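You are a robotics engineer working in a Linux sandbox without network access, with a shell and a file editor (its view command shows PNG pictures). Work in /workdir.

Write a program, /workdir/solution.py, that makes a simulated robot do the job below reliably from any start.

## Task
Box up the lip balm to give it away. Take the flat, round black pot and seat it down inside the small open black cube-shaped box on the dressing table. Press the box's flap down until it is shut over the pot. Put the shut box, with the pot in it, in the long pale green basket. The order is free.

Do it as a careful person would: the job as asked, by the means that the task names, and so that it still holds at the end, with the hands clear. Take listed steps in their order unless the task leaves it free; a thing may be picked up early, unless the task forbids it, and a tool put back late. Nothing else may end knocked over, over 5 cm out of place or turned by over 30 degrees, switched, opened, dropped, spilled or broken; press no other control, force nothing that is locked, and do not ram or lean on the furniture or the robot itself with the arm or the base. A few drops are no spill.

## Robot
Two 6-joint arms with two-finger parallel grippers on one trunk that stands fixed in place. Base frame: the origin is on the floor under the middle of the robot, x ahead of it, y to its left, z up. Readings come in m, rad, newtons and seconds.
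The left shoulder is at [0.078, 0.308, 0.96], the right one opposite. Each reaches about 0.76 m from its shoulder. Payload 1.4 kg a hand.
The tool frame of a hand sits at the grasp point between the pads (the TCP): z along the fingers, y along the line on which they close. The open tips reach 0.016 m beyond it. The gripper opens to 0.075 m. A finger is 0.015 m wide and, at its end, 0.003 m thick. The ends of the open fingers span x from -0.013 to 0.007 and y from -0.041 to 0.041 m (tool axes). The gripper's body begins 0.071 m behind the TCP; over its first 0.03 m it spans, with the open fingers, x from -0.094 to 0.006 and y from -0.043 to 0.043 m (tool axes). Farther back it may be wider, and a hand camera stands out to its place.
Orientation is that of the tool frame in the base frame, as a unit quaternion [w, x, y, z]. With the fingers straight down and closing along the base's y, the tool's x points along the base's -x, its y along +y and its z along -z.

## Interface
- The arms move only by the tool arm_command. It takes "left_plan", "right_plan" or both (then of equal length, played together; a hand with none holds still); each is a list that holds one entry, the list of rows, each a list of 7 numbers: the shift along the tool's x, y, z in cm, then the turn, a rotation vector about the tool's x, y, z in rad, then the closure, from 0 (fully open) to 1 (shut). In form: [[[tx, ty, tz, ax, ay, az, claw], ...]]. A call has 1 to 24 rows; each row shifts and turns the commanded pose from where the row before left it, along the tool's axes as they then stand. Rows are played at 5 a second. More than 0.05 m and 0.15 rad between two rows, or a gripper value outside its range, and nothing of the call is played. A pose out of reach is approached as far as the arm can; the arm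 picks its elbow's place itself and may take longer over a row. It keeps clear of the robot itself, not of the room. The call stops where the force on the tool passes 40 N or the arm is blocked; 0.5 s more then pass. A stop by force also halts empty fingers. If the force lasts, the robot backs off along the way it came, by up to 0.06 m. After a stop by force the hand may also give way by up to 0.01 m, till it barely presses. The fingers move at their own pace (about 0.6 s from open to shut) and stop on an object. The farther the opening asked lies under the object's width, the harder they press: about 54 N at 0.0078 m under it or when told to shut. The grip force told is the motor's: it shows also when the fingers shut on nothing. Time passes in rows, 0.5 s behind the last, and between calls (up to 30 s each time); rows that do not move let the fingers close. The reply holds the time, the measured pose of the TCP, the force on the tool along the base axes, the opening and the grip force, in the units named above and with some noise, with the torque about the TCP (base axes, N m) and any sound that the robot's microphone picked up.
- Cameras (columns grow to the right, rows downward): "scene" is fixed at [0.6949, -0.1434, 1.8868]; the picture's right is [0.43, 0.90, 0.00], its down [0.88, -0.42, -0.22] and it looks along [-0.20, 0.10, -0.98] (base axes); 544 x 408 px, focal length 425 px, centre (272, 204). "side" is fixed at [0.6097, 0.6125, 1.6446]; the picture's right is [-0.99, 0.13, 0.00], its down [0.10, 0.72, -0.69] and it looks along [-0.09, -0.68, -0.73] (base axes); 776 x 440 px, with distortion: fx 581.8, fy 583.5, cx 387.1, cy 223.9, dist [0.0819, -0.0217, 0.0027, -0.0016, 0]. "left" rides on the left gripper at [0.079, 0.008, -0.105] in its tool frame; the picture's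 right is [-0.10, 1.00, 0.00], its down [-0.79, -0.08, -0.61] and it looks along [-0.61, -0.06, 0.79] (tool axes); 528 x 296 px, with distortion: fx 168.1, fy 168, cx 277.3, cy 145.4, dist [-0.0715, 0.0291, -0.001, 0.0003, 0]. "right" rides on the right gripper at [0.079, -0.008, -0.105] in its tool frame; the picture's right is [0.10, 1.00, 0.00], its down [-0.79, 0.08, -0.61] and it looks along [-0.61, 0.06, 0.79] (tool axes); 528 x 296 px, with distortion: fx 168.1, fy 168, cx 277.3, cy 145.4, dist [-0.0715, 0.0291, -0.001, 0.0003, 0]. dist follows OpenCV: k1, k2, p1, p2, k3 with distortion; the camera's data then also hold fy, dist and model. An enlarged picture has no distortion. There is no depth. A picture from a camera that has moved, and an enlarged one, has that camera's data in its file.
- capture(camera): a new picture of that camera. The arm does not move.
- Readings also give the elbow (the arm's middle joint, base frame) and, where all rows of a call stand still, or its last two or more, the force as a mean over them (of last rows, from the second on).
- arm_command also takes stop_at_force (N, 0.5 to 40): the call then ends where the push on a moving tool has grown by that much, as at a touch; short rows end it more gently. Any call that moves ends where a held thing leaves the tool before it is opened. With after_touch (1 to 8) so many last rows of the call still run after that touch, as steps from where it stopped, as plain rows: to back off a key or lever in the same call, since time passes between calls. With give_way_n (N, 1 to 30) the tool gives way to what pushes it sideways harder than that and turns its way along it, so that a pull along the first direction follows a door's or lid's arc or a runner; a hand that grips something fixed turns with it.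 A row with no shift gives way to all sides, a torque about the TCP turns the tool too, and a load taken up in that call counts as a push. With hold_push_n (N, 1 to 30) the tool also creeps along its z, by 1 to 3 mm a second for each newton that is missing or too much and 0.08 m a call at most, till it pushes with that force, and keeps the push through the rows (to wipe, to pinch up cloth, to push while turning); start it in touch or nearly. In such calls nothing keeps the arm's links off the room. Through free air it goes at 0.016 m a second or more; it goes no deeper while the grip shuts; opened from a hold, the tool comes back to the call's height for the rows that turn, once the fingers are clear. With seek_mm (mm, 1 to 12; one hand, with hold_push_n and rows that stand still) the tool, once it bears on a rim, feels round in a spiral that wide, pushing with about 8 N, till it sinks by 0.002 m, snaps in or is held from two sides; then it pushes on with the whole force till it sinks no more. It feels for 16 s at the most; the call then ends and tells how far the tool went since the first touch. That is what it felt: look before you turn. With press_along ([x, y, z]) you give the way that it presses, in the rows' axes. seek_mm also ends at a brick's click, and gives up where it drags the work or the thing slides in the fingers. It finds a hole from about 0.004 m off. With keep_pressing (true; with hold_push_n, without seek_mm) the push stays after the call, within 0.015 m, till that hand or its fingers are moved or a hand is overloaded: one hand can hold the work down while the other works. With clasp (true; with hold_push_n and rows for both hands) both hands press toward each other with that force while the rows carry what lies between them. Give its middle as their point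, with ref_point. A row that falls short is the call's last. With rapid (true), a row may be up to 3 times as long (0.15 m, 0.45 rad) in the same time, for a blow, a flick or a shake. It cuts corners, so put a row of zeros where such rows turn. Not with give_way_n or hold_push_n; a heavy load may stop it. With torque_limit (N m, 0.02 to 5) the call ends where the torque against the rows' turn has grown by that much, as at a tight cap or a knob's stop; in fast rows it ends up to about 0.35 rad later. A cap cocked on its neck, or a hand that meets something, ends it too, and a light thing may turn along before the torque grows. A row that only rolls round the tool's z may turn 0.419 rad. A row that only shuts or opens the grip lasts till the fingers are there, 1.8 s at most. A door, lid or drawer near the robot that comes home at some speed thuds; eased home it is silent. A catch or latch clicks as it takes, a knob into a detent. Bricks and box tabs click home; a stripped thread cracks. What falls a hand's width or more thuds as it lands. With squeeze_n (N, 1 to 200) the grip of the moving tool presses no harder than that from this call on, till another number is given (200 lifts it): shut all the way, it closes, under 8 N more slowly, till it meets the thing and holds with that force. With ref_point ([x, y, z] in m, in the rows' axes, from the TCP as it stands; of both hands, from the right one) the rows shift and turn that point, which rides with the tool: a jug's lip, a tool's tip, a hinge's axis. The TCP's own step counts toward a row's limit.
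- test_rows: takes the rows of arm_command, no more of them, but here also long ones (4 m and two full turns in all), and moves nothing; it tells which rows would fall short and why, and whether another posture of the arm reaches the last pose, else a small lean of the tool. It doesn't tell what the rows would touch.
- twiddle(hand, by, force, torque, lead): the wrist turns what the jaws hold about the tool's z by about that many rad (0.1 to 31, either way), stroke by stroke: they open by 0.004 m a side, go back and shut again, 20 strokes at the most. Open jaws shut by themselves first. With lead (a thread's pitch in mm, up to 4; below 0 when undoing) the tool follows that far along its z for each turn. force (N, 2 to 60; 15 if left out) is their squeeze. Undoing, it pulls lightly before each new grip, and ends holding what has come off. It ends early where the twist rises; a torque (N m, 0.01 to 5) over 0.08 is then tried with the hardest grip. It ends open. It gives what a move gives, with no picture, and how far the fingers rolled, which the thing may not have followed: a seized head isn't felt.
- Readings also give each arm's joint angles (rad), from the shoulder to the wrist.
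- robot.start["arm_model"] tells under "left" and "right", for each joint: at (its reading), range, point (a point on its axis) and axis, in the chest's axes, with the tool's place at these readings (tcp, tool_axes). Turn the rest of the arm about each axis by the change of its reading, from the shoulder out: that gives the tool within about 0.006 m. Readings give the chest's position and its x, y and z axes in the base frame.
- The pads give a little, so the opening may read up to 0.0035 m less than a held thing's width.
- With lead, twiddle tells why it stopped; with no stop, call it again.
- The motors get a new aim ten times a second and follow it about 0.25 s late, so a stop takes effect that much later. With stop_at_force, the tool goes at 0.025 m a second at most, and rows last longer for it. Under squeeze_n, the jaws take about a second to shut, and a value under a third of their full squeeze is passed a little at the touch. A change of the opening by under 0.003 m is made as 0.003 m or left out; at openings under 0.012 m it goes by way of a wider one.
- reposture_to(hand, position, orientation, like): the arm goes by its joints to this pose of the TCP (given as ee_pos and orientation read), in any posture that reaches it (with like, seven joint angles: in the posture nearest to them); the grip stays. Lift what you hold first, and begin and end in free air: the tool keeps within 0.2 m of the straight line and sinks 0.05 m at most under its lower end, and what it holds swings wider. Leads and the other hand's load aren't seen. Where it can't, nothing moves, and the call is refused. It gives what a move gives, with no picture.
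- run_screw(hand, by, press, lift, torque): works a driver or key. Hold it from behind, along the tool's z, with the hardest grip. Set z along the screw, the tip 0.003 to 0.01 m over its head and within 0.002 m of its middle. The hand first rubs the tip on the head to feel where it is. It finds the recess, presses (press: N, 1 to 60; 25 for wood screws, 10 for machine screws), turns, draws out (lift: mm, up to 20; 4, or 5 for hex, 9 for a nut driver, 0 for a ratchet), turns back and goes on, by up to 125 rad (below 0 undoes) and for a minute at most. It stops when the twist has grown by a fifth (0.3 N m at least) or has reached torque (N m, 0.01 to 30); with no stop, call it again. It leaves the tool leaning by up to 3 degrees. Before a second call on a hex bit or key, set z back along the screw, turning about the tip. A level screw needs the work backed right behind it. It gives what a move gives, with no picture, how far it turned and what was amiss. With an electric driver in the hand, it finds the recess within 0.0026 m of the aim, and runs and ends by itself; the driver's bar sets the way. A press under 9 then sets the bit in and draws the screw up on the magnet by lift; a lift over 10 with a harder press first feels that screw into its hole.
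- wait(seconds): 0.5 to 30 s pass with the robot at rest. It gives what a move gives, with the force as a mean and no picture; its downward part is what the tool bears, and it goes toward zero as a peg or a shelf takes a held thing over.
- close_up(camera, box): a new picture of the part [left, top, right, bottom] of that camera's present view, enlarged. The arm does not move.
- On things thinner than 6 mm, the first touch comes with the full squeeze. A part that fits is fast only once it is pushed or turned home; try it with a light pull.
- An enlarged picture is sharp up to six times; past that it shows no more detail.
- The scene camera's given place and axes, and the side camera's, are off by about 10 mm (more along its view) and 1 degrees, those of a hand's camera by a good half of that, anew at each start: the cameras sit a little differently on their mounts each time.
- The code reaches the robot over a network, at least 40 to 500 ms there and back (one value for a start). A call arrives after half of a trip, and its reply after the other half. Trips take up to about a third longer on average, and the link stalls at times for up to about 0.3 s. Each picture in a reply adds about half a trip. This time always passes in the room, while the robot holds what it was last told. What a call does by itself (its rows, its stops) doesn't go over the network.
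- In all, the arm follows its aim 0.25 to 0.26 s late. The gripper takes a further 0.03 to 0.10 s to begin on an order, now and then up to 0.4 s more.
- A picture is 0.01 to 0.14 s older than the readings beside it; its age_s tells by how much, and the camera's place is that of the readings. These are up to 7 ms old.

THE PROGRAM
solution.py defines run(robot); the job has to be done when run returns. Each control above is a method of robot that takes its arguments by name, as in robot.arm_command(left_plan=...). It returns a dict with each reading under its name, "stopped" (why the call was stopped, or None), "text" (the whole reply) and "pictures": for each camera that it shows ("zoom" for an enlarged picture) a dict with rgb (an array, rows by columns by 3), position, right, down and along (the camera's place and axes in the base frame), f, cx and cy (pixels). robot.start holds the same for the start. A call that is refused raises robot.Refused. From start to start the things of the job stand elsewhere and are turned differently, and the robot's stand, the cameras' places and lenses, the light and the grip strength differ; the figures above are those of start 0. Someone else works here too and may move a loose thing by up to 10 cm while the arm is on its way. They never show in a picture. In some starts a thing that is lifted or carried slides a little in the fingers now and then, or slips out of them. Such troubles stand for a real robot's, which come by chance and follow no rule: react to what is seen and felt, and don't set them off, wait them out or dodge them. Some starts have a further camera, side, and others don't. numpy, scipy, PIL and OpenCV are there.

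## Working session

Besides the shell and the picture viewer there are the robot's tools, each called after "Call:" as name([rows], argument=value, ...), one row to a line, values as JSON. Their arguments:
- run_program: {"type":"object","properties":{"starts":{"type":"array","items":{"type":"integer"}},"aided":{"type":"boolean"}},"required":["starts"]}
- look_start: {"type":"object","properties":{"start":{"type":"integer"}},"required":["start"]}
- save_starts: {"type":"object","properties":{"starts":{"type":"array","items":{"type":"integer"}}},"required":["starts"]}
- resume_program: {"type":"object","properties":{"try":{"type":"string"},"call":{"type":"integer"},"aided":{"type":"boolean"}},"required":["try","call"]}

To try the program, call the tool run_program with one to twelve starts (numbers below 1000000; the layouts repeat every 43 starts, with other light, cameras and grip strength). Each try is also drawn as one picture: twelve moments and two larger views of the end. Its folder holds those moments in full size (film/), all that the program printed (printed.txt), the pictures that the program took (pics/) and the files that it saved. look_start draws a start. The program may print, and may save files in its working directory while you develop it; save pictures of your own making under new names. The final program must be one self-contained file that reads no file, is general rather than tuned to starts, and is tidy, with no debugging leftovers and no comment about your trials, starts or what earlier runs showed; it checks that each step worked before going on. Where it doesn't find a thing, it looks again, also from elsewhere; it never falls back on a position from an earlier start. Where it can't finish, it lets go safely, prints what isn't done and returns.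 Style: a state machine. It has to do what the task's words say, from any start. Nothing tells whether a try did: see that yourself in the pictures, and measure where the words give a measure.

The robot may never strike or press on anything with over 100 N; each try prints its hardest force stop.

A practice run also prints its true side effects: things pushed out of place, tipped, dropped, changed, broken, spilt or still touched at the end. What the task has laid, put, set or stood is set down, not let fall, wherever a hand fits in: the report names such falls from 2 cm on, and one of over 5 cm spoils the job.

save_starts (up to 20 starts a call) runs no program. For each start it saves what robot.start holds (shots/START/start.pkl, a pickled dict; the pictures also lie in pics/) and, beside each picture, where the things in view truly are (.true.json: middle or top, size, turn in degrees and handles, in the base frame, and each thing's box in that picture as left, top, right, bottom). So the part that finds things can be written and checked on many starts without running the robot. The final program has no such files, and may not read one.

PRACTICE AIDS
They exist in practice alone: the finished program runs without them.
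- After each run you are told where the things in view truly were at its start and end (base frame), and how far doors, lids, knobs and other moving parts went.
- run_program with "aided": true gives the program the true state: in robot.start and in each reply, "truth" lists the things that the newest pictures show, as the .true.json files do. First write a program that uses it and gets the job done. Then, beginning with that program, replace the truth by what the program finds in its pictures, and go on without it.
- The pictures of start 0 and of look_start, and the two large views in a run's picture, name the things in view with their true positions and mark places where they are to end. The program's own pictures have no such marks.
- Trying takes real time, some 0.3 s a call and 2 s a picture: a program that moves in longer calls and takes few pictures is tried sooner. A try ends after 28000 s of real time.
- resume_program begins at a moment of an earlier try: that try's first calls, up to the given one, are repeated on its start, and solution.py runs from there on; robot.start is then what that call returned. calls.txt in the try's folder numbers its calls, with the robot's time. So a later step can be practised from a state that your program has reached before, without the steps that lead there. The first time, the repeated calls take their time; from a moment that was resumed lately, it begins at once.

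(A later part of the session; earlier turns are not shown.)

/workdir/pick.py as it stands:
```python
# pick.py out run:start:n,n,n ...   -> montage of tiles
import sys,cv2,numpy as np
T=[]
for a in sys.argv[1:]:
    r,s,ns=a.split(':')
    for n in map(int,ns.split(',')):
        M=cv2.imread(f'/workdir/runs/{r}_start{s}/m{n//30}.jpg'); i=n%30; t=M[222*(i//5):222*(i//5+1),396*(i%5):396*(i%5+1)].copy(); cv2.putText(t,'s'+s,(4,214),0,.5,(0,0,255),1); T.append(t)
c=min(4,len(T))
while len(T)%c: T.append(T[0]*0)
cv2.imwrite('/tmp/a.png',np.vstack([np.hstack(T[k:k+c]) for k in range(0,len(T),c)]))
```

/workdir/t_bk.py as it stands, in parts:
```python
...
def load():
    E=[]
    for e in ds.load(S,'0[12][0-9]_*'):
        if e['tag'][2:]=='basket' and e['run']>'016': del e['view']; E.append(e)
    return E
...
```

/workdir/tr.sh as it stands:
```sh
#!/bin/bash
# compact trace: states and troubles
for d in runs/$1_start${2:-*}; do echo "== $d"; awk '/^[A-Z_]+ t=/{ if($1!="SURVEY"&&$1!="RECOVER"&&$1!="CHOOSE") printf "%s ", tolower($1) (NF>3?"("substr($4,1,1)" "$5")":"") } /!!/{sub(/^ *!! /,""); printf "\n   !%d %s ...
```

Call:
run_program(starts=[38,39,40,41,42,0,1,3,4,8,37,36], aided=true)

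```text
start 38: the program ran to its end; ended at 745 s after 326 calls; force stops 0; side effects: none; picture: runs/021_start38/film.png
truly, at the start (base frame, m): lip balm pot middle [0.63, 0.15, 0.764], turned -90.0 degrees; lip balm box middle [0.549, -0.182, 0.77], turned 118.0 degrees; lip balm box flap middle [0.526, -0.194, 0.813], turned to 105.0 degrees (shut 0.0, open 170.0); give away basket top [0.755, -0.34, 0.752], turned 44.0 degrees
truly, at the end (base frame, m): lip balm pot middle [0.703, -0.394, 0.766], turned 179.0 degrees; lip balm box middle [0.703, -0.394, 0.773], turned 145.0 degrees; lip balm box flap middle [0.703, -0.394, 0.794], turned to -0.0 degrees (shut 0.0, open 170.0); give away basket top [0.755, -0.34, 0.752], turned 44.0 degrees; slim liquid lipstick wand cap middle [0.242, 0.746, 0.651], turned 17.0 degrees; slim liquid lipstick wand cap middle [0.26, 0.744, 0.652], turned -9.0 degrees; slim liquid lipstick wand cap middle [0.21, 0.75, 0.652], turned 0.0 degrees; slim liquid lipstick wand cap middle [0.25, 0.757, 0.652], turned -47.0 degrees; slim liquid lipstick wand cap middle [0.17, 0.753, 0.652], turned -32.0 degrees; slim liquid lipstick wand cap middle [0.22, 0.762, 0.652], turned 35.0 degrees; slim liquid lipstick wand cap middle [0.236, 0.768, 0.652], turned -83.0 degrees; lip palette box middle [0.291, 0.719, 0.64], turned 123.0 degrees; short liquid lipstick wand cap middle [0.185, 0.754, 0.64], turned 19.0 degrees; slim liquid lipstick wand cap middle [0.26, 0.78, 0.652], turned -41.0 degrees; slim liquid lipstick wand cap middle [0.243, 0.781, 0.652], turned 32.0 degrees; slim liquid lipstick wand cap middle [0.294, 0.779, 0.65], turned 50.0 degrees
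truly, parts that move: lip balm box flap turns from 0 (shut) to 170 (open) degrees: 105 at the start, -0 to 105.1 on the way, -0 at the end; right unit top drawer slides from 0 (shut) to 400 (open) mm: 0 at the start, 0 to 0 on the way, 0 at the end; parcel scale tare button slides from 0 (shut) to 2 (open) mm: -0 at the start, -0 to -0 on the way, -0 at the end; right unit second drawer slides from 0 (shut) to 400 (open) mm: 0 at the start, 0 to 0 on the way, 0 at the end; cooler door turns from 0 (shut) to 115 (open) degrees: 0 at the start, 0 to 0 on the way, 0 at the end
setbacks 4 moves 2 delivered True calls 326

start 39: the program ran to its end; ended at 252 s after 132 calls; force stops 0; side effects: none; picture: runs/021_start39/film.png
truly, at the start (base frame, m): lip balm pot middle [0.58, 0.15, 0.764], turned -90.0 degrees; lip balm box middle [0.678, -0.05, 0.77], turned 64.0 degrees; lip balm box flap middle [0.654, -0.039, 0.813], turned to 105.0 degrees (shut 0.0, open 170.0); give away basket top [0.695, -0.324, 0.752], turned -46.0 degrees; give away basket middle [0.695, -0.324, 0.778], turned -46.0 degrees; slim liquid lipstick wand cap middle [0.21, 0.744, 0.652], turned -9.0 degrees; slim liquid lipstick wand cap middle [0.192, 0.746, 0.651], turned 17.0 degrees; lip palette box middle [0.241, 0.719, 0.64], turned 123.0 degrees; slim liquid lipstick wand cap middle [0.2, 0.757, 0.652], turned -47.0 degrees; slim liquid lipstick wand cap middle [0.16, 0.75, 0.652], turned 0.0 degrees; short liquid lipstick wand cap middle [0.171, 0.745, 0.641], turned 12.0 degrees; slim liquid lipstick wand cap middle [0.186, 0.768, 0.652], turned -83.0 degrees; slim liquid lipstick wand cap middle [0.17, 0.762, 0.652], turned 35.0 degrees
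truly, at the end (base frame, m): lip balm pot middle [0.642, -0.273, 0.766], turned -112.0 degrees; lip balm box middle [0.643, -0.273, 0.773], turned -145.0 degrees; lip balm box flap middle [0.643, -0.273, 0.794], turned to -0.0 degrees (shut 0.0, open 170.0); give away basket top [0.696, -0.324, 0.752], turned -46.0 degrees; slim liquid lipstick wand cap middle [0.21, 0.744, 0.652], turned -9.0 degrees; slim liquid lipstick wand cap middle [0.192, 0.746, 0.651], turned 17.0 degrees; slim liquid lipstick wand cap middle [0.2, 0.757, 0.652], turned -47.0 degrees; slim liquid lipstick wand cap middle [0.16, 0.75, 0.652], turned 0.0 degrees; short liquid lipstick wand cap middle [0.171, 0.745, 0.641], turned 12.0 degrees; lip palette box middle [0.241, 0.719, 0.64], turned 123.0 degrees; slim liquid lipstick wand cap middle [0.17, 0.762, 0.652], turned 35.0 degrees; slim liquid lipstick wand cap middle [0.186, 0.768, 0.652], turned -83.0 degrees; short liquid lipstick wand cap middle [0.213, 0.765, 0.642], turned -7.0 degrees; slim liquid lipstick wand cap middle [0.244, 0.779, 0.65], turned 50.0 degrees; slim liquid lipstick wand cap middle [0.21, 0.78, 0.652], turned -41.0 degrees; slim liquid lipstick wand cap middle [0.193, 0.781, 0.652], turned 32.0 degrees
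truly, parts that move: lip balm box flap turns from 0 (shut) to 170 (open) degrees: 105 at the start, -0 to 105 on the way, -0 at the end; parcel scale tare button slides from 0 (shut) to 2 (open) mm: -0 at the start, -0 to -0 on the way, -0 at the end; lipstick carton flap turns from 0 (shut) to 170 (open) degrees: -0 at the start, -0 to -0 on the way, -0 at the end; lipstick carton flap turns from 0 (shut) to 170 (open) degrees: -0 at the start, -0 to -0 on the way, -0 at the end; lipstick bullet slides from 0 (shut) to 16 (open) mm: -0 at the start, -0 to -0 on the way, -0 at the end; lipstick twist barrel turns from 0 (shut) to 360 (open) degrees: -0 at the start, -0 to -0 on the way, -0 at the end; lipstick twist barrel turns from 0 (shut) to 360 (open) degrees: -0 at the start, -0 to -0 on the way, -0 at the end; lipstick twist barrel turns from 0 (shut) to 360 (open) degrees: -0 at the start, -0 to -0 on the way, -0 at the end
setbacks 0 moves 1 delivered True calls 132

start 40: the program ran to its end; ended at 647 s after 329 calls; force stops 0; side effects: none; picture: runs/021_start40/film.png
truly, at the start (base frame, m): lip balm pot middle [0.63, 0.15, 0.764], turned -90.0 degrees; lip balm box middle [0.582, -0.12, 0.77], turned 39.0 degrees; lip balm box flap middle [0.565, -0.1, 0.813], turned to 105.0 degrees (shut 0.0, open 170.0); give away basket top [0.731, -0.191, 0.752], turned -94.0 degrees
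truly, at the end (base frame, m): lip balm pot middle [0.625, 0.145, 0.764], turned -86.0 degrees; lip balm box middle [0.634, -0.069, 0.774], turned 104.0 degrees; lip balm box flap middle [0.589, -0.08, 0.754], turned to 104.9 degrees (shut 0.0, open 170.0); give away basket top [0.731, -0.191, 0.752], turned -94.0 degrees; slim liquid lipstick wand cap middle [0.242, 0.746, 0.651], turned 17.0 degrees; slim liquid lipstick wand cap middle [0.26, 0.744, 0.652], turned -9.0 degrees; slim liquid lipstick wand cap middle [0.21, 0.75, 0.652], turned 0.0 degrees; slim liquid lipstick wand cap middle [0.25, 0.757, 0.652], turned -47.0 degrees; slim liquid lipstick wand cap middle [0.17, 0.753, 0.652], turned -32.0 degrees; slim liquid lipstick wand cap middle [0.22, 0.762, 0.652], turned 35.0 degrees; slim liquid lipstick wand cap middle [0.236, 0.768, 0.652], turned -83.0 degrees; lip palette box middle [0.291, 0.719, 0.64], turned 123.0 degrees; short liquid lipstick wand cap middle [0.185, 0.754, 0.64], turned 19.0 degrees; slim liquid lipstick wand cap middle [0.26, 0.78, 0.652], turned -41.0 degrees; slim liquid lipstick wand cap middle [0.243, 0.781, 0.652], turned 32.0 degrees; slim liquid lipstick wand cap middle [0.294, 0.779, 0.65], turned 50.0 degrees
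truly, parts that move: lip balm box flap turns from 0 (shut) to 170 (open) degrees: 105 at the start, 104.9 to 105.7 on the way, 104.9 at the end; lipstick carton flap turns from 0 (shut) to 170 (open) degrees: -0 at the start, -0 to -0 on the way, -0 at the end; lipstick bullet slides from 0 (shut) to 16 (open) mm: -0 at the start, -0 to -0 on the way, -0 at the end; lipstick twist barrel turns from 0 (shut) to 360 (open) degrees: -0 at the start, -0 to -0 on the way, -0 at the end; lipstick carton flap turns from 0 (shut) to 170 (open) degrees: -0 at the start, -0 to -0 on the way, -0 at the end; lipstick carton flap turns from 0 (shut) to 170 (open) degrees: -0 at the start, -0 to -0 on the way, -0 at the end; lipstick twist barrel turns from 0 (shut) to 360 (open) degrees: -0 at the start, -0 to -0 on the way, -0 at the end; lipstick twist barrel turns from 0 (shut) to 360 (open) degrees: -0 at the start, -0 to -0 on the way, -0 at the end
setbacks 10 moves 0 delivered False calls 329

start 41: the program ran to its end; ended at 312 s after 143 calls; force stops 0; side effects: none; picture: runs/021_start41/film.png
truly, at the start (base frame, m): lip balm pot middle [0.63, 0.25, 0.764], turned -90.0 degrees; lip balm box middle [0.609, 0.004, 0.77], turned 128.0 degrees; lip balm box flap middle [0.588, -0.012, 0.813], turned to 105.0 degrees (shut 0.0, open 170.0); give away basket top [0.643, -0.275, 0.752], turned 120.0 degrees
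truly, at the end (base frame, m): lip balm pot middle [0.619, -0.236, 0.772], turned 120.0 degrees; lip balm box middle [0.621, -0.232, 0.773], turned -150.0 degrees; lip balm box flap middle [0.621, -0.232, 0.794], turned to -0.0 degrees (shut 0.0, open 170.0); give away basket top [0.643, -0.275, 0.752], turned 120.0 degrees
truly, parts that move: lip balm box flap turns from 0 (shut) to 170 (open) degrees: 105 at the start, -0 to 105.8 on the way, -0 at the end; lipstick carton flap turns from 0 (shut) to 170 (open) degrees: -0 at the start, -0 to -0 on the way, -0 at the end; parcel scale tare button slides from 0 (shut) to 2 (open) mm: -0 at the start, -0 to -0 on the way, -0 at the end; lipstick carton flap turns from 0 (shut) to 170 (open) degrees: -0 at the start, -0 to -0 on the way, -0 at the end; lipstick carton flap turns from 0 (shut) to 170 (open) degrees: -0 at the start, -0 to -0 on the way, -0 at the end; right unit top drawer slides from 0 (shut) to 400 (open) mm: 0 at the start, 0 to 0 on the way, 0 at the end; cooler door turns from 0 (shut) to 115 (open) degrees: 0 at the start, 0 to 0 on the way, 0 at the end; right unit second drawer slides from 0 (shut) to 400 (open) mm: 0 at the start, 0 to 0 on the way, 0 at the end
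setbacks 2 moves 1 delivered True calls 143

start 42: the program ran to its end; ended at 294 s after 155 calls; force stops 0; side effects: none; picture: runs/021_start42/film.png
truly, at the start (base frame, m): lip balm pot middle [0.63, 0.25, 0.764], turned -90.0 degrees; lip balm box middle [0.708, -0.015, 0.77], turned -91.0 degrees; lip balm box flap middle [0.734, -0.016, 0.813], turned to 105.0 degrees (shut 0.0, open 170.0); give away basket top [0.648, -0.302, 0.752], turned -71.0 degrees; give away basket middle [0.648, -0.302, 0.778], turned -71.0 degrees
truly, at the end (base frame, m): lip balm pot middle [0.633, -0.258, 0.766], turned -160.0 degrees; lip balm box middle [0.633, -0.259, 0.773], turned -162.0 degrees; lip balm box flap middle [0.633, -0.259, 0.794], turned to -0.0 degrees (shut 0.0, open 170.0); give away basket top [0.648, -0.302, 0.752], turned -71.0 degrees
truly, parts that move: lip balm box flap turns from 0 (shut) to 170 (open) degrees: 105 at the start, -0 to 105.3 on the way, -0 at the end; parcel scale tare button slides from 0 (shut) to 2 (open) mm: -0 at the start, -0 to -0 on the way, -0 at the end; lipstick carton flap turns from 0 (shut) to 170 (open) degrees: -0 at the start, -0 to -0 on the way, -0 at the end; lipstick carton flap turns from 0 (shut) to 170 (open) degrees: -0 at the start, -0 to -0 on the way, -0 at the end; right unit top drawer slides from 0 (shut) to 400 (open) mm: 0 at the start, 0 to 0 on the way, 0 at the end; right unit second drawer slides from 0 (shut) to 400 (open) mm: 0 at the start, 0 to 0 on the way, 0 at the end; cooler door turns from 0 (shut) to 115 (open) degrees: 0 at the start, 0 to 0 on the way, 0 at the end
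setbacks 1 moves 1 delivered True calls 155

start 0: the program ran to its end; ended at 287 s after 131 calls; force stops 0; side effects: none; picture: runs/021_start0/film.png
truly, at the start (base frame, m): lip balm pot middle [0.63, 0.15, 0.764], turned -90.0 degrees; lip balm box middle [0.71, -0.12, 0.77], turned -72.0 degrees; lip balm box flap middle [0.735, -0.112, 0.813], turned to 105.0 degrees (shut 0.0, open 170.0); give away basket top [0.629, -0.395, 0.752], turned 66.0 degrees; slim liquid lipstick wand cap middle [0.26, 0.744, 0.652], turned -9.0 degrees; slim liquid lipstick wand cap middle [0.242, 0.746, 0.651], turned 17.0 degrees
truly, at the end (base frame, m): lip balm pot middle [0.61, -0.441, 0.766], turned -109.0 degrees; lip balm box middle [0.611, -0.442, 0.773], turned -113.0 degrees; lip balm box flap middle [0.611, -0.442, 0.794], turned to 0.0 degrees (shut 0.0, open 170.0); give away basket top [0.629, -0.395, 0.752], turned 66.0 degrees; slim liquid lipstick wand cap middle [0.26, 0.744, 0.652], turned -9.0 degrees; slim liquid lipstick wand cap middle [0.242, 0.746, 0.651], turned 17.0 degrees; slim liquid lipstick wand cap middle [0.21, 0.75, 0.652], turned 0.0 degrees; slim liquid lipstick wand cap middle [0.25, 0.757, 0.652], turned -47.0 degrees; slim liquid lipstick wand cap middle [0.17, 0.753, 0.652], turned -32.0 degrees; slim liquid lipstick wand cap middle [0.22, 0.762, 0.652], turned 35.0 degrees; balm pot lid middle [0.61, -0.441, 0.776], turned -109.0 degrees; slim liquid lipstick wand cap middle [0.236, 0.768, 0.652], turned -83.0 degrees; lip palette box middle [0.291, 0.719, 0.64], turned 123.0 degrees; short liquid lipstick wand cap middle [0.185, 0.754, 0.64], turned 19.0 degrees; short liquid lipstick wand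 cap middle [0.263, 0.765, 0.642], turned -7.0 degrees; slim liquid lipstick wand cap middle [0.26, 0.78, 0.652], turned -41.0 degrees
truly, parts that move: lip balm box flap turns from 0 (shut) to 170 (open) degrees: 105 at the start, -0 to 105 on the way, 0 at the end; parcel scale tare button slides from 0 (shut) to 2 (open) mm: -0 at the start, -0 to -0 on the way, -0 at the end; lipstick carton flap turns from 0 (shut) to 170 (open) degrees: -0 at the start, -0 to -0 on the way, -0 at the end; lipstick carton flap turns from 0 (shut) to 170 (open) degrees: -0 at the start, -0 to -0 on the way, -0 at the end; right unit top drawer slides from 0 (shut) to 400 (open) mm: 0 at the start, 0 to 0 on the way, 0 at the end; lipstick carton flap turns from 0 (shut) to 170 (open) degrees: -0 at the start, -0 to -0 on the way, -0 at the end; cooler door turns from 0 (shut) to 115 (open) degrees: 0 at the start, 0 to 0 on the way, 0 at the end; right unit second drawer slides from 0 (shut) to 400 (open) mm: 0 at the start, 0 to 0 on the way, 0 at the end
setbacks 0 moves 1 delivered True calls 131

start 1: the program ran to its end; ended at 371 s after 186 calls; force stops 0; side effects: none; picture: runs/021_start1/film.png
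truly, at the start (base frame, m): lip balm pot middle [0.68, 0.15, 0.764], turned -90.0 degrees; lip balm box middle [0.698, -0.189, 0.77], turned -15.0 degrees; lip balm box flap middle [0.705, -0.164, 0.813], turned to 105.0 degrees (shut 0.0, open 170.0); give away basket top [0.671, -0.408, 0.752], turned 7.0 degrees
truly, at the end (base frame, m): lip balm pot middle [0.599, -0.418, 0.766], turned -155.0 degrees; lip balm box middle [0.6, -0.417, 0.773], turned -162.0 degrees; lip balm box flap middle [0.6, -0.417, 0.794], turned to -0.0 degrees (shut 0.0, open 170.0); give away basket top [0.671, -0.408, 0.752], turned 7.0 degrees; slim liquid lipstick wand cap middle [0.26, 0.75, 0.652], turned 0.0 degrees; slim liquid lipstick wand cap middle [0.292, 0.746, 0.651], turned 17.0 degrees; slim liquid lipstick wand cap middle [0.31, 0.744, 0.652], turned -9.0 degrees; slim liquid lipstick wand cap middle [0.22, 0.753, 0.652], turned -32.0 degrees; slim liquid lipstick wand cap middle [0.3, 0.757, 0.652], turned -47.0 degrees; slim liquid lipstick wand cap middle [0.27, 0.762, 0.652], turned 35.0 degrees; slim liquid lipstick wand cap middle [0.286, 0.768, 0.652], turned -83.0 degrees; short liquid lipstick wand cap middle [0.235, 0.754, 0.64], turned 19.0 degrees; balm pot lid middle [0.599, -0.418, 0.776], turned -155.0 degrees; lip palette box middle [0.341, 0.719, 0.64], turned 123.0 degrees; slim liquid lipstick wand cap middle [0.293, 0.781, 0.652], turned 32.0 degrees; slim liquid lipstick wand cap middle [0.31, 0.78, 0.652], turned -41.0 degrees
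truly, parts that move: lip balm box flap turns from 0 (shut) to 170 (open) degrees: 105 at the start, -0 to 105 on the way, -0 at the end; lipstick carton flap turns from 0 (shut) to 170 (open) degrees: -0 at the start, -0 to -0 on the way, -0 at the end; parcel scale tare button slides from 0 (shut) to 2 (open) mm: -0 at the start, -0 to -0 on the way, -0 at the end; right unit top drawer slides from 0 (shut) to 400 (open) mm: 0 at the start, 0 to 0 on the way, 0 at the end; lipstick carton flap turns from 0 (shut) to 170 (open) degrees: -0 at the start, -0 to -0 on the way, -0 at the end; lipstick carton flap turns from 0 (shut) to 170 (open) degrees: -0 at the start, -0 to -0 on the way, -0 at the end; cooler door turns from 0 (shut) to 115 (open) degrees: 0 at the start, 0 to 0 on the way, 0 at the end; right unit second drawer slides from 0 (shut) to 400 (open) mm: 0 at the start, 0 to 0 on the way, 0 at the end
setbacks 1 moves 2 delivered True calls 186

start 3: the program ran to its end; ended at 265 s after 122 calls; force stops 0; side effects: none; picture: runs/021_start3/film.png
truly, at the start (base frame, m): lip balm pot middle [0.63, 0.2, 0.764], turned -90.0 degrees; lip balm box middle [0.589, 0.0, 0.77], turned -32.0 degrees; lip balm box flap middle [0.603, 0.022, 0.813], turned to 105.0 degrees (shut 0.0, open 170.0); give away basket top [0.636, -0.353, 0.752], turned -97.0 degrees
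truly, at the end (base frame, m): lip balm pot middle [0.631, -0.379, 0.766], turned 176.0 degrees; lip balm box middle [0.63, -0.378, 0.773], turned 172.0 degrees; lip balm box flap middle [0.63, -0.378, 0.794], turned to -0.0 degrees (shut 0.0, open 170.0); give away basket top [0.636, -0.353, 0.752], turned -97.0 degrees; slim liquid lipstick wand cap middle [0.26, 0.794, 0.652], turned -9.0 degrees; slim liquid lipstick wand cap middle [0.242, 0.796, 0.651], turned 17.0 degrees; slim liquid lipstick wand cap middle [0.21, 0.8, 0.652], turned 0.0 degrees
truly, parts that move: lip balm box flap turns from 0 (shut) to 170 (open) degrees: 105 at the start, -0 to 105.1 on the way, -0 at the end; lipstick carton flap turns from 0 (shut) to 170 (open) degrees: -0 at the start, -0 to -0 on the way, -0 at the end; lipstick carton flap turns from 0 (shut) to 170 (open) degrees: -0 at the start, -0 to -0 on the way, -0 at the end; parcel scale tare button slides from 0 (shut) to 2 (open) mm: -0 at the start, -0 to -0 on the way, -0 at the end; right unit top drawer slides from 0 (shut) to 400 (open) mm: 0 at the start, 0 to 0 on the way, 0 at the end; cooler door turns from 0 (shut) to 115 (open) degrees: 0 at the start, 0 to 0 on the way, 0 at the end; right unit second drawer slides from 0 (shut) to 400 (open) mm: 0 at the start, 0 to 0 on the way, 0 at the end
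setbacks 0 moves 1 delivered True calls 122

start 4: the program ran to its end; ended at 207 s after 107 calls; force stops 0; side effects: none; picture: runs/021_start4/film.png
truly, at the start (base frame, m): lip balm pot middle [0.63, 0.25, 0.764], turned -90.0 degrees; lip balm box middle [0.557, 0.004, 0.77], turned -114.0 degrees; lip balm box flap middle [0.581, -0.007, 0.813], turned to 105.0 degrees (shut 0.0, open 170.0); give away basket top [0.714, -0.15, 0.752], turned 131.0 degrees; give away basket middle [0.714, -0.15, 0.778], turned 131.0 degrees
truly, at the end (base frame, m): lip balm pot middle [0.665, -0.093, 0.766], turned -151.0 degrees; lip balm box middle [0.665, -0.094, 0.773], turned -149.0 degrees; lip balm box flap middle [0.665, -0.094, 0.794], turned to -0.0 degrees (shut 0.0, open 170.0); give away basket top [0.715, -0.15, 0.752], turned 131.0 degrees
truly, parts that move: lip balm box flap turns from 0 (shut) to 170 (open) degrees: 105 at the start, -0 to 105 on the way, -0 at the end; lipstick carton flap turns from 0 (shut) to 170 (open) degrees: -0 at the start, -0 to -0 on the way, -0 at the end; lipstick bullet slides from 0 (shut) to 16 (open) mm: -0 at the start, -0 to -0 on the way, -0 at the end; lipstick twist barrel turns from 0 (shut) to 360 (open) degrees: -0 at the start, -0 to -0 on the way, -0 at the end; lipstick twist barrel turns from 0 (shut) to 360 (open) degrees: -0 at the start, -0 to -0 on the way, -0 at the end; parcel scale tare button slides from 0 (shut) to 2 (open) mm: -0 at the start, -0 to -0 on the way, -0 at the end; right unit top drawer slides from 0 (shut) to 400 (open) mm: 0 at the start, 0 to 0 on the way, 0 at the end; cooler door turns from 0 (shut) to 115 (open) degrees: 0 at the start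, 0 to 0 on the way, 0 at the end
setbacks 0 moves 0 delivered True calls 107

start 8: the program ran to its end; ended at 313 s after 155 calls; force stops 0; side effects: none; picture: runs/021_start8/film.png
truly, at the start (base frame, m): lip balm pot middle [0.63, 0.25, 0.764], turned -90.0 degrees; lip balm box middle [0.648, -0.042, 0.77], turned 31.0 degrees; lip balm box flap middle [0.634, -0.02, 0.813], turned to 105.0 degrees (shut 0.0, open 170.0); give away basket top [0.589, -0.322, 0.752], turned 85.0 degrees; give away basket middle [0.589, -0.322, 0.778], turned 85.0 degrees
truly, at the end (base frame, m): lip balm pot middle [0.587, -0.349, 0.766], turned 177.0 degrees; lip balm box middle [0.588, -0.348, 0.773], turned 175.0 degrees; lip balm box flap middle [0.588, -0.348, 0.794], turned to -0.0 degrees (shut 0.0, open 170.0); give away basket top [0.59, -0.322, 0.752], turned 85.0 degrees; balm pot lid middle [0.587, -0.349, 0.776], turned 177.0 degrees; give away basket middle [0.59, -0.322, 0.778], turned 85.0 degrees
truly, parts that move: lip balm box flap turns from 0 (shut) to 170 (open) degrees: 105 at the start, -0 to 105 on the way, -0 at the end; parcel scale tare button slides from 0 (shut) to 2 (open) mm: -0 at the start, -0 to -0 on the way, -0 at the end; right unit top drawer slides from 0 (shut) to 400 (open) mm: 0 at the start, 0 to 0 on the way, 0 at the end; lipstick carton flap turns from 0 (shut) to 170 (open) degrees: -0 at the start, -0 to -0 on the way, -0 at the end; lipstick carton flap turns from 0 (shut) to 170 (open) degrees: -0 at the start, -0 to -0 on the way, -0 at the end; cooler door turns from 0 (shut) to 115 (open) degrees: 0 at the start, 0 to 0 on the way, 0 at the end; right unit second drawer slides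 from 0 (shut) to 400 (open) mm: 0 at the start, 0 to 0 on the way, 0 at the end
setbacks 0 moves 2 delivered True calls 155

start 37: the program ran to its end; ended at 210 s after 104 calls; force stops 0; side effects: none; picture: runs/021_start37/film.png
truly, at the start (base frame, m): lip balm pot middle [0.63, 0.15, 0.764], turned -90.0 degrees; lip balm box middle [0.528, -0.143, 0.77], turned -144.0 degrees; lip balm box flap middle [0.543, -0.164, 0.813], turned to 105.0 degrees (shut 0.0, open 170.0); give away basket top [0.719, -0.315, 0.752], turned -160.0 degrees; slim liquid lipstick wand cap middle [0.26, 0.744, 0.652], turned -9.0 degrees
truly, at the end (base frame, m): lip balm pot middle [0.651, -0.341, 0.766], turned 151.0 degrees; lip balm box middle [0.651, -0.342, 0.773], turned 126.0 degrees; lip balm box flap middle [0.651, -0.342, 0.794], turned to -0.0 degrees (shut 0.0, open 170.0); give away basket top [0.719, -0.315, 0.752], turned -160.0 degrees; slim liquid lipstick wand cap middle [0.26, 0.744, 0.652], turned -9.0 degrees; slim liquid lipstick wand cap middle [0.242, 0.746, 0.651], turned 17.0 degrees; slim liquid lipstick wand cap middle [0.21, 0.75, 0.652], turned 0.0 degrees; slim liquid lipstick wand cap middle [0.25, 0.757, 0.652], turned -47.0 degrees; slim liquid lipstick wand cap middle [0.22, 0.762, 0.652], turned 35.0 degrees; lip palette box middle [0.291, 0.719, 0.64], turned 123.0 degrees; slim liquid lipstick wand cap middle [0.17, 0.753, 0.652], turned -32.0 degrees; slim liquid lipstick wand cap middle [0.236, 0.768, 0.652], turned -83.0 degrees; short liquid lipstick wand cap middle [0.185, 0.754, 0.64], turned 19.0 degrees; slim liquid lipstick wand cap middle [0.26, 0.78, 0.652], turned -41.0 degrees; slim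 liquid lipstick wand cap middle [0.243, 0.781, 0.652], turned 32.0 degrees; slim liquid lipstick wand cap middle [0.294, 0.779, 0.65], turned 50.0 degrees
truly, parts that move: lip balm box flap turns from 0 (shut) to 170 (open) degrees: 105 at the start, -0 to 105 on the way, -0 at the end; lipstick carton flap turns from 0 (shut) to 170 (open) degrees: -0 at the start, -0 to -0 on the way, -0 at the end; lipstick carton flap turns from 0 (shut) to 170 (open) degrees: -0 at the start, -0 to -0 on the way, -0 at the end; right unit top drawer slides from 0 (shut) to 400 (open) mm: 0 at the start, 0 to 0 on the way, 0 at the end; parcel scale tare button slides from 0 (shut) to 2 (open) mm: -0 at the start, -0 to -0 on the way, -0 at the end; cooler door turns from 0 (shut) to 115 (open) degrees: 0 at the start, 0 to 0 on the way, 0 at the end; right unit second drawer slides from 0 (shut) to 400 (open) mm: 0 at the start, 0 to 0 on the way, 0 at the end
setbacks 0 moves 0 delivered True calls 104

start 36: the program ran to its end; ended at 244 s after 123 calls; force stops 0; side effects: none; picture: runs/021_start36/film.png
truly, at the start (base frame, m): lip balm pot middle [0.58, 0.25, 0.764], turned -90.0 degrees; lip balm box middle [0.542, -0.01, 0.77], turned 84.0 degrees; lip balm box flap middle [0.516, -0.007, 0.813], turned to 105.0 degrees (shut 0.0, open 170.0); give away basket top [0.702, -0.191, 0.752], turned -3.0 degrees; balm pot lid middle [0.58, 0.25, 0.774], turned -90.0 degrees; keep basket middle [0.58, 0.25, 0.778], turned -90.0 degrees
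truly, at the end (base frame, m): lip balm pot middle [0.627, -0.19, 0.766], turned -172.0 degrees; lip balm box middle [0.627, -0.189, 0.773], turned 177.0 degrees; lip balm box flap middle [0.627, -0.189, 0.794], turned to -0.0 degrees (shut 0.0, open 170.0); give away basket top [0.702, -0.191, 0.752], turned -3.0 degrees
truly, parts that move: lip balm box flap turns from 0 (shut) to 170 (open) degrees: 105 at the start, -0 to 105 on the way, -0 at the end; parcel scale tare button slides from 0 (shut) to 2 (open) mm: -0 at the start, -0 to -0 on the way, -0 at the end; right unit top drawer slides from 0 (shut) to 400 (open) mm: 0 at the start, 0 to 0 on the way, 0 at the end; lipstick carton flap turns from 0 (shut) to 170 (open) degrees: -0 at the start, -0 to -0 on the way, -0 at the end; lipstick carton flap turns from 0 (shut) to 170 (open) degrees: -0 at the start, -0 to -0 on the way, -0 at the end; cooler door turns from 0 (shut) to 115 (open) degrees: 0 at the start, 0 to 0 on the way, 0 at the end; right unit second drawer slides from 0 (shut) to 400 (open) mm: 0 at the start, 0 to 0 on the way, 0 at the end
setbacks 0 moves 1 delivered True calls 123
```

```bash
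cd /workdir && ./tr.sh 021; grep -n "" runs/021_start40/out.txt | cut -c1-220 | head -75
```

```text
== runs/021_start0
get_bearings move_box(r 4.4) fetch_pot(l 0.3) seat_pot shut_flap(r 0.6) deliver(r 0.7) finish Done: the pot is in the shut box, and the box is in the green basket.
== runs/021_start1
get_bearings move_box(r 15.4) 
   !28 Unseen in take: the right camera does not find the box
get_bearings move_box(r 23.4) move_box(r 7.1) fetch_pot(l 0.5) seat_pot shut_flap(r 1.1) deliver(r 2.2) finish Done: the pot is in the shut box, and the box is in the green basket.
== runs/021_start3
get_bearings move_box(r 3.3) fetch_pot(l 0.0) seat_pot shut_flap(r 0.6) deliver(r 0.5) finish Done: the pot is in the shut box, and the box is in the green basket.
== runs/021_start36
get_bearings move_box(r 6.7) fetch_pot(l 0.5) seat_pot shut_flap(r 0.3) deliver(r 3.1) finish Done: the pot is in the shut box, and the box is in the green basket.
== runs/021_start37
get_bearings fetch_pot(l 0.6) seat_pot shut_flap(r 0.3) deliver(r 3.4) finish Done: the pot is in the shut box, and the box is in the green basket.
== runs/021_start38
get_bearings move_box(r 7.5) 
   !24 Unseen in take: the right camera does not find the box
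get_bearings move_box(r 9.9) fetch_pot(l 2.8) seat_pot 
   !162 Trouble in seat_pot: the pot does not go into the box
move_box(r 6.8) fetch_pot(l 0.2) seat_pot shut_flap(r 0.3) deliver(r 2.3) 
   !264 Slipped in take: the right arm was stopped: stopped in row 5 (right hand): the held thing left the tool; the commanded pose is now
deliver(r 2.4) 
   !284 Slipped in take: the right arm was stopped: stopped in row 5 (right hand): the held thing left the tool; the commanded pose is now
deliver(r 2.5) finish Done: the pot is in the shut box, and the box is in the green basket.
== runs/021_start39
get_bearings move_box(r 10.2) search fetch_pot(l 1.3) seat_pot shut_flap(r 0.3) deliver(r 0.7) finish Done: the pot is in the shut box, and the box is in the green basket.
== runs/021_start4
get_bearings fetch_pot(l 0.1) seat_pot shut_flap(r 0.8) deliver(r 1.3) finish Done: the pot is in the shut box, and the box is in the green basket.
== runs/021_start40
get_bearings move_box(r 9.4) 
   !28 Unseen in take: the right camera does not find the box
get_bearings fetch_pot(l 3.0) 
   !65 Slipped in take: the left arm was stopped: stopped in row 6 (left hand): the held thing left the tool; the commanded pose is now t
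search 
   !107 Trouble in search: the box is not in sight
search 
   !148 Trouble in search: the box is not in sight
fetch_pot(l 2.8) 
   !164 Unseen in fetch_pot: the left camera does not find the box
get_bearings fetch_pot(l 3.2) 
   !194 Unseen in fetch_pot: the left camera does not find the box
get_bearings fetch_pot(l 3.1) seat_pot 
   !238 Unseen in seat_pot: the left camera does not find the box
get_bearings move_box(r 5.0) 
   !315 Trouble in feel_load: the box is not held properly
move_box(r 4.2) 
   !333 Unseen in move_box: the right camera does not find the box
give_up Not done: put the pot in the box; shut the flap; put the box in the green basket
== runs/021_start41
get_bearings move_box(l 8.0) fetch_pot(l 0.8) seat_pot 
   !55 Slipped in seat_pot: the left arm was stopped: stopped in row 14 (left hand): the held thing left the tool; the commanded pose is 
shut_flap(r 0.2) deliver(r 0.4) 
   !92 Slipped in deliver: the right arm was stopped: stopped in row 9 (right hand): the held thing left the tool; the commanded pose is 
get_bearings deliver(r 0.5) finish Done: the pot is in the shut box, and the box is in the green basket.
== runs/021_start42
get_bearings move_box(r 5.4) 
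   !30 Unseen in take: the right camera does not find the box
get_bearings move_box(r 3.3) fetch_pot(l 0.0) seat_pot shut_flap(r 0.5) deliver(r 0.5) finish Done: the pot is in the shut box, and the box is in the green basket.
== runs/021_start8
get_bearings move_box(r 13.1) move_box(r 3.0) fetch_pot(l 0.0) seat_pot shut_flap(r 0.5) deliver(r 0.5) finish Done: the pot is in the shut box, and the box is in the green basket.
1:SURVEY t=0 real=0 
2:    filled 0.259
3:    filled 0.017
4:    #0 scene 0.29 0.38 0.39 0.29 0.37 0.19 0.09 hits 64 fl 105 sd [1.1 3.  4.7]
5:    #1 scene 1.14 0.89 0.75 1.14 0.93 0.88 0.26 hits 187 fl 105 sd [0.4 0.4 1.9]
6:    #2 scene 0.15 0.15 0.06 0.07 0.16 0.16 1.09 hits 140 fl 0 sd [1.  0.7 2.8]
7:  pot [616.8 172.5 752. ] box (array([570. , -95.7, 750. ]), 130, 105, array([57. , 56.5, 35.7,  2.1])) packed False shut False | pot=([0.63, 0.15, 0.764], -90.0, 0) box=([0.582, -0.12, 0.77], 39.0, 0) flap=105.0
8:GET_BEARINGS t=6 real=13 
9:    #3 cal right 0.86 0.86 0.86 0.86 0.85 hits 207 fl 0 sd [0.7 0.4 0.2]
10:    #4 r box 1.07 0.82 0.74 0.38 hits 114 fl 105 sd [0.3 0.7 0.5]
11:      miss [-22.3  -1.6   6.6  -1.5  -1.   -2. ] yaw 130
12:    #5 cal left 0.36 0.44 0.78 0.78 0.78 hits 203 fl 0 sd [0.7 0.4 0.2]
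13:    #6 l box 0.99 0.57 0.49 0.55 hits 113 fl 105 sd [0.9 0.2 0.8]
14:      miss [-23.1   3.   -2.1   0.6  -0.5   0.9] yaw 129
15:SURVEY t=34 real=35 
16:    filled 0.249
17:    filled 0.015
18:    #7 scene 0.30 0.39 0.37 0.25 0.37 0.18 0.06 hits 68 fl 102 sd [3.9 1.4 6.1]
19:    #8 scene 1.12 0.89 0.75 1.12 0.91 0.91 0.26 hits 184 fl 105 sd [0.4 0.4 1.9]
20:    #9 scene 0.15 0.15 0.07 0.07 0.18 0.17 1.10 hits 141 fl 0 sd [1.  0.7 2.8]
21:  pot [616.8 172.4 752. ] box (array([570. , -95.7, 750. ]), 130, 105, array([55.9, 55.6, 36.3,  2.8])) packed False shut False | pot=([0.63, 0.15, 0.764], -90.0, 0) box=([0.582, -0.12, 0.77], 39.0, 0) flap=105.0
22:CHOOSE t=34 real=41 
23:MOVE_BOX t=34 real=53 right 9.4 w=0.0432
24:    #10 r box 1.09 hits 151 fl 105 sd [0.2 0.5 0.3]
25:      miss [-1.  -0.5  0.3 -0.9  0.3 -0.5] yaw 130
26:  take box p40 sw-73 tip [ 0.  0. 18.]
27:    #11 r box 0.01 hits 2 fl 105 sd [ 2.4 16.   2.9]
28:  !! Unseen in take: the right camera does not find the box
29:RECOVER t=57 real=68 
30:SURVEY t=57 real=68 
31:    filled 0.024
32:    filled 0.249
33:    filled 0.118
34:    #12 scene 0.53 0.64 0.71 0.63 0.75 0.75 0.24 hits 164 fl -1 sd [0.6 0.3 2. ]
35:    #13 scene 0.29 0.36 0.38 0.28 0.38 0.18 0.07 hits 64 fl -0 sd [1.5 4.  6.3]
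36:    #14 scene 0.15 0.15 0.08 0.07 0.17 0.15 1.09 hits 139 fl 0 sd [1.  0.7 2.8]
37:    #15 scene 0.67 0.65 0.70 0.63 0.75 0.75 0.22 hits 163 fl -1 sd [0.6 0.4 2.1]
38:  pot [616.8 172.4 752. ] box (array([559.9, -59.7, 750. ]), 14, 105, array([76.9, 14.9, 35. , 15.9])) packed False shut False | pot=([0.63, 0.15, 0.764], -90.0, 0) box=([0.629, -0.071, 0.774], 104.0, 82) flap=105.7
39:GET_BEARINGS t=71 real=90 
40:    #16 r box 0.56 0.48 0.86 0.53 hits 98 fl 97 sd [1.3 0.4 1.2]
41:      miss [ 32.4 -18.8 -17.7   3.1  -0.3  -0.2] yaw 14
42:    #17 l box 0.55 0.41 0.38 0.34 hits 69 fl 103 sd [2.6 2.2 1.8]
43:      miss [ 21.1 -22.6 -42.    1.8  -2.3   2.6] yaw 14
44:SURVEY t=99 real=116 
45:    filled 0.021
46:    filled 0.250
47:    filled 0.118
48:    #18 scene 0.53 0.65 0.71 0.30 0.75 0.41 0.22 hits 165 fl -1 sd [0.6 0.3 2. ]
49:    #19 scene 0.29 0.37 0.32 0.27 0.38 0.18 0.06 hits 64 fl -0 sd [1.1 3.1 4.8]
50:    #20 scene 0.14 0.14 0.07 0.07 0.17 0.16 1.09 hits 139 fl 0 sd [1.  0.7 2.8]
51:    #21 scene 0.68 0.65 0.70 0.65 0.75 0.76 0.21 hits 165 fl -1 sd [0.6 0.4 2. ]
52:  pot [616.8 172.5 752. ] box (array([559.9, -59.7, 750. ]), 14, 103, array([76. , 17.6, 34.9, 20. ])) packed False shut False | pot=([0.63, 0.15, 0.764], -90.0, 0) box=([0.629, -0.071, 0.774], 104.0, 82) flap=105.7
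53:CHOOSE t=99 real=126 
54:FETCH_POT t=99 real=129 left 3.0 w=0.037
55:    #22 l box 0.52 hits 99 fl 102 sd [1.6 1.3 0.9]
56:      miss [ 3.7 -1.1 -0.1 -0.6 -2.8  0.9] yaw 14
57:    #23 l pot 0.96 hits 151 fl 0 sd [0.6 0.2 0.4]
58:      miss [-1.2 -2.5 30.9 -2.6 -0.8  0. ] yaw -0
59:  take pot p50 sw10 tip [-1.5  0.1 12. ]
60:    #24 l pot 0.97 hits 167 fl 0 sd [0.4 0.1 0.2]
61:      miss [ 0.9 -0.5  0.3 -0.9  0.2  0. ] yaw -0
62:      settle False [-0.   1.3 -1.6] calls 1
63:      grip moved hand [ 0.2  0.5 -0.1]
64:   says ['stopped in row 6 (left hand): the held thing left the tool; the commanded pose is now the measured one']
65:  !! Slipped in take: the left arm was stopped: stopped in row 6 (left hand): the held thing left the tool; the commanded pose is now the measured one
66:RECOVER t=142 real=171 
67:SURVEY t=142 real=171 
68:    filled 0.021
69:    filled 0.251
70:    filled 0.118
71:    #25 scene 0.52 0.65 0.67 0.31 0.75 0.75 0.21 hits 164 fl -1 sd [0.6 0.3 2. ]
72:    #26 scene 0.30 0.38 0.32 0.28 0.39 0.17 0.08 hits 65 fl 0 sd [1.2 3.3 5.2]
73:    #27 scene 0.13 0.16 0.14 0.08 0.17 0.12 1.06 hits 134 fl 0 sd [1.  0.8 2.9]
74:    #28 scene 0.66 0.65 0.66 0.64 0.76 0.76 0.20 hits 166 fl -1 sd [0.6 0.3 2. ]
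75:  pot [614.8 171.7 752. ] box None packed False shut False | pot=([0.628, 0.149, 0.764], -89.0, 0) box=([0.629, -0.071, 0.774], 104.0, 82) flap=105.7
```

```bash
cd /workdir && head -32 runs/021_start40/calls.txt | cut -c1-200; ls runs/021_start40/film | head -30; python3 pick.py 021:40:10,11,12,16,17,8
```

```text
1 2.7 s arm_command
2 5.8 s arm_command
3 6.1 s capture
4 7.0 s close_up
5 7.8 s close_up
6 8.5 s close_up
7 13.8 s arm_command
8 14.0 s close_up
9 14.4 s close_up
10 19.5 s arm_command
11 25.0 s arm_command
12 26.4 s arm_command
13 26.7 s close_up
14 27.1 s close_up
15 32.9 s arm_command
16 34.3 s arm_command
17 34.5 s capture
18 35.4 s close_up
19 36.1 s close_up
20 36.8 s close_up
21 47.2 s arm_command
22 47.4 s close_up
23 49.5 s arm_command
24 55.0 s arm_command
25 57.4 s arm_command
26 57.6 s close_up
27 59.9 s arm_command
28 62.2 s arm_command
29 67.7 s arm_command
30 71.4 s arm_command
31 71.7 s capture
32 72.6 s close_up
00_0s.png
01_33s.png
02_72s.png
03_98s.png
04_146s.png
05_206s.png
06_286s.png
07_353s.png
08_452s.png
09_527s.png
10_601s.png
11_647s.png
```

View /tmp/a.png

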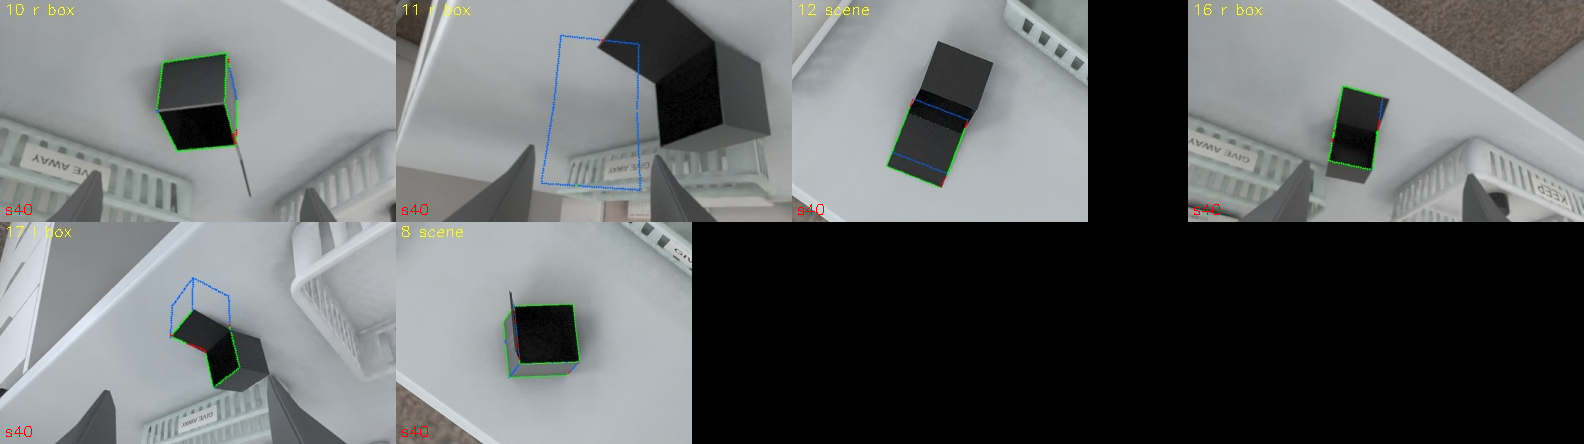

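```bash
cd /workdir && python3 - <<'EOF'
import pickle,numpy as np
L=pickle.load(open('runs/021_start40/log.pkl','rb'))
for e in L:
    if e.get('n') in (10,11,12):
        print(e['n'],{k:(v.get('centre'),v.get('yaw'),v.get('tilt'),v.get('now')) for k,v in e['truth'].items() if 'balm box' in k})
        print(e['guess'][0][0].round(3))
EOF
ls runs/021_start40/pics | head -20; cat runs/021_start40/pics/*026*json 2>/dev/null | head -c 900; sed -n 20,60p runs/021_start41/out.txt | cut -c1-200
```

```text
10 {'lip balm box': ([0.582, -0.12, 0.77], 39.0, 0, None), 'lip balm box flap': ([0.565, -0.1, 0.813], None, None, 105.0)}
[[ 0.267  0.834 -0.484 -0.007]
 [ 0.953 -0.304  0.001 -0.004]
 [-0.146 -0.461 -0.875  0.172]
 [ 0.     0.     0.     1.   ]]
11 {'lip balm box': ([0.629, -0.071, 0.774], 104.0, 82, None), 'lip balm box flap': ([0.585, -0.083, 0.754], None, None, 105.7)}
[[ 0.76  -0.002 -0.65   0.042]
 [ 0.001 -1.     0.004 -0.002]
 [-0.65  -0.003 -0.76   0.06 ]
 [ 0.     0.     0.     1.   ]]
12 {'lip balm box': ([0.629, -0.071, 0.774], 104.0, 82, None), 'lip balm box flap': ([0.585, -0.083, 0.754], None, None, 105.7)}
[[ 0.966 -0.259  0.     0.591]
 [ 0.259  0.966  0.    -0.054]
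 [ 0.     0.     1.     0.749]
 [ 0.     0.     0.     1.   ]]
000_left.json
000_left.png
000_right.json
000_right.png
000_scene.json
000_scene.png
000_side.json
000_side.png
004_scene.json
004_scene.png
005_zoom.json
005_zoom.png
006_zoom.json
006_zoom.png
007_zoom.json
007_zoom.png
010_zoom.json
010_zoom.png
011_zoom.json
011_zoom.png
    #8 l box 1.11 hits 155 fl 105 sd [0.2 0.4 0.3]
      miss [ 0.3 -0.1  0.2 -0.1  0.1 -0.9] yaw -142
  take box p40 sw-27 tip [-21.1   0.   32. ]
    #9 l box 1.17 hits 220 fl 105 sd [0.2 0.3 0.2]
      miss [-1.1  1.  -0.4  0.2 -0.  -0. ] yaw -142
    #10 l box 1.17 hits 193 fl 105 sd [0.1 0.2 0.1]
      miss [ 3.   1.2 -0.3  0.1  0.  -0.3] yaw -142
      settle False [ 0.3 -1.3  0.8] calls 1
      grip moved hand [-1.9  0.3 -5.7]
      grip moved hand [0. 0. 0.]
    #11 held 1.10 1.10 1.10 1.10 1.09 1.14 1.09 1.13 hits 176 fl 105 sd [0.2 0.4 0.1]
      slid [-0.9  0.2  0.9  0.9 -0.1 -0.2] tip [-20.6  -1.3  26.2] pitch 39 w 0.8 pot=([0.63, 0.25, 0.764], -90.0, 0) box=([0.611, 0.002, 0.797], 127.0, 2) flap=105.0
  set_down [585.   0. 750.] p39 sw60 cost 4.1 tilt 0
  let_go at [585.3  -2.6 753.9] in box [-0.  -0.   3.9]
SURVEY t=87 real=93 
    filled 0.066
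    #12 scene 1.21 0.90 0.89 0.86 0.94 0.93 0.22 hits 196 fl 106 sd [0.6 0.3 2. ]
    #13 scene 0.08 0.08 0.08 0.08 0.09 0.09 1.12 hits 153 fl 0 sd [0.3 0.5 2.4]
  pot [653.2 250.7 752. ] box (array([585.6,  -2.8, 750. ]), -60, 105, array([93. , 54.1, 31.9, 10.8])) packed False shut False | pot=([0.63, 0.25, 0.764], -90.0, 0) box=([0.559, -0.005, 0.77], -151.0
CHOOSE t=96 real=106 
FETCH_POT t=96 real=108 left 0.8 w=0.037
    #14 l box 1.20 hits 231 fl 105 sd [0.3 0.2 0.3]
      miss [-1.8  1.4 -0.2 -0.4  1.1  0. ] yaw -60
    #15 l pot 0.98 hits 149 fl 0 sd [0.6 0.1 0.4]
      miss [ 2.8  7.  -3.2  0.5 -1.3  0. ] yaw -0
  take pot p40 sw0 tip [-1.5  0.1 12. ]
    #16 l pot 0.94 hits 165 fl 0 sd [0.4 0.1 0.2]
      miss [ 0.3  0.2  0.4  0.6 -0.4 -0. ] yaw -0
      settle True [ 0.7 -1.6  2.3] calls 0
      grip moved hand [ 3.6 -0.6  1. ]
    #17 held 0.71 0.72 0.22 0.14 hits 100 fl 0 sd [0.5 0.1 0.2]
      slid [-0.2 -0.   1.3  0.2 -0.2 -0. ] tip [ 4.2  0.  14.6] pitch 41 w 35.9 pot=([0.627, 0.252, 0.817], -90.0, 3) box=([0.559, -0.005, 0.77], -151.0, 0) flap=105.0
SEAT_POT t=128 real=140 
  over_box p41 sw-20 hinge rel -10
   says ['stopped in row 14 (left hand): the held thing left the tool; the commanded pose is now the measured one']
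  !! Slipped in seat_pot: the left arm was stopped: stopped in row 14 (left hand): the held thing left the tool; the commanded pose is now the measured one
RECOVER t=132 real=144 
SURVEY t=132 real=144 
    filled 0.131
    filled 0.132
    #18 scene 1.24 0.91 0.92 0.88 0.95 0.94 0.16 hits 202 fl 107 sd [0.6 0.3 2. ]
```

```bash
cd /workdir && ls runs/021_start40/ ; cat runs/021_start40/pics/02[0-9]_zoom.json | head -c 1500; ls runs/021_start40/pics | sed -n 20,50p; grep -l "does not find the box" runs/0{18,19,20,21}_*/out.txt | wc -l
```

```text
calls.txt
film
film.png
log.pkl
m0.jpg
m1.jpg
m2.jpg
m3.jpg
m4.jpg
out.txt
pics
printed.txt
solution.py
{"position": [0.2275, -0.0873, 1.7906], "right": [0.6046, -0.7965, 0.0], "down": [-0.7604, -0.5772, -0.2979], "along": [0.2373, 0.1801, -0.9546], "f": 2836.0, "cx": 230.0, "cy": 1176.0, "age_s": 0.099}{"position": [0.2275, -0.0873, 1.7906], "right": [0.6046, -0.7965, 0.0], "down": [-0.7604, -0.5772, -0.2979], "along": [0.2373, 0.1801, -0.9546], "f": 2678.5, "cx": -277.7, "cy": 96.3, "age_s": 0.123}{"position": [0.2275, -0.0873, 1.7906], "right": [0.6046, -0.7965, 0.0], "down": [-0.7604, -0.5772, -0.2979], "along": [0.2373, 0.1801, -0.9546], "f": 2825.7, "cx": 203.3, "cy": 562.7, "age_s": 0.106}{"position": [0.3903, -0.1947, 0.9537], "right": [-0.4267, 0.904, -0.0281], "down": [0.3322, 0.1855, 0.9248], "along": [0.8413, 0.3852, -0.3794], "f": 511.7, "cx": 284.3, "cy": 303.5, "age_s": 0.121}011_zoom.png
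017_zoom.json
017_zoom.png
018_zoom.json
018_zoom.png
022_scene.json
022_scene.png
023_zoom.json
023_zoom.png
024_zoom.json
024_zoom.png
025_zoom.json
025_zoom.png
028_zoom.json
028_zoom.png
033_zoom.json
033_zoom.png
040_scene.json
040_scene.png
041_zoom.json
041_zoom.png
042_zoom.json
042_zoom.png
043_zoom.json
043_zoom.png
044_zoom.json
044_zoom.png
047_zoom.json
047_zoom.png
053_zoom.json
053_zoom.png
12
```

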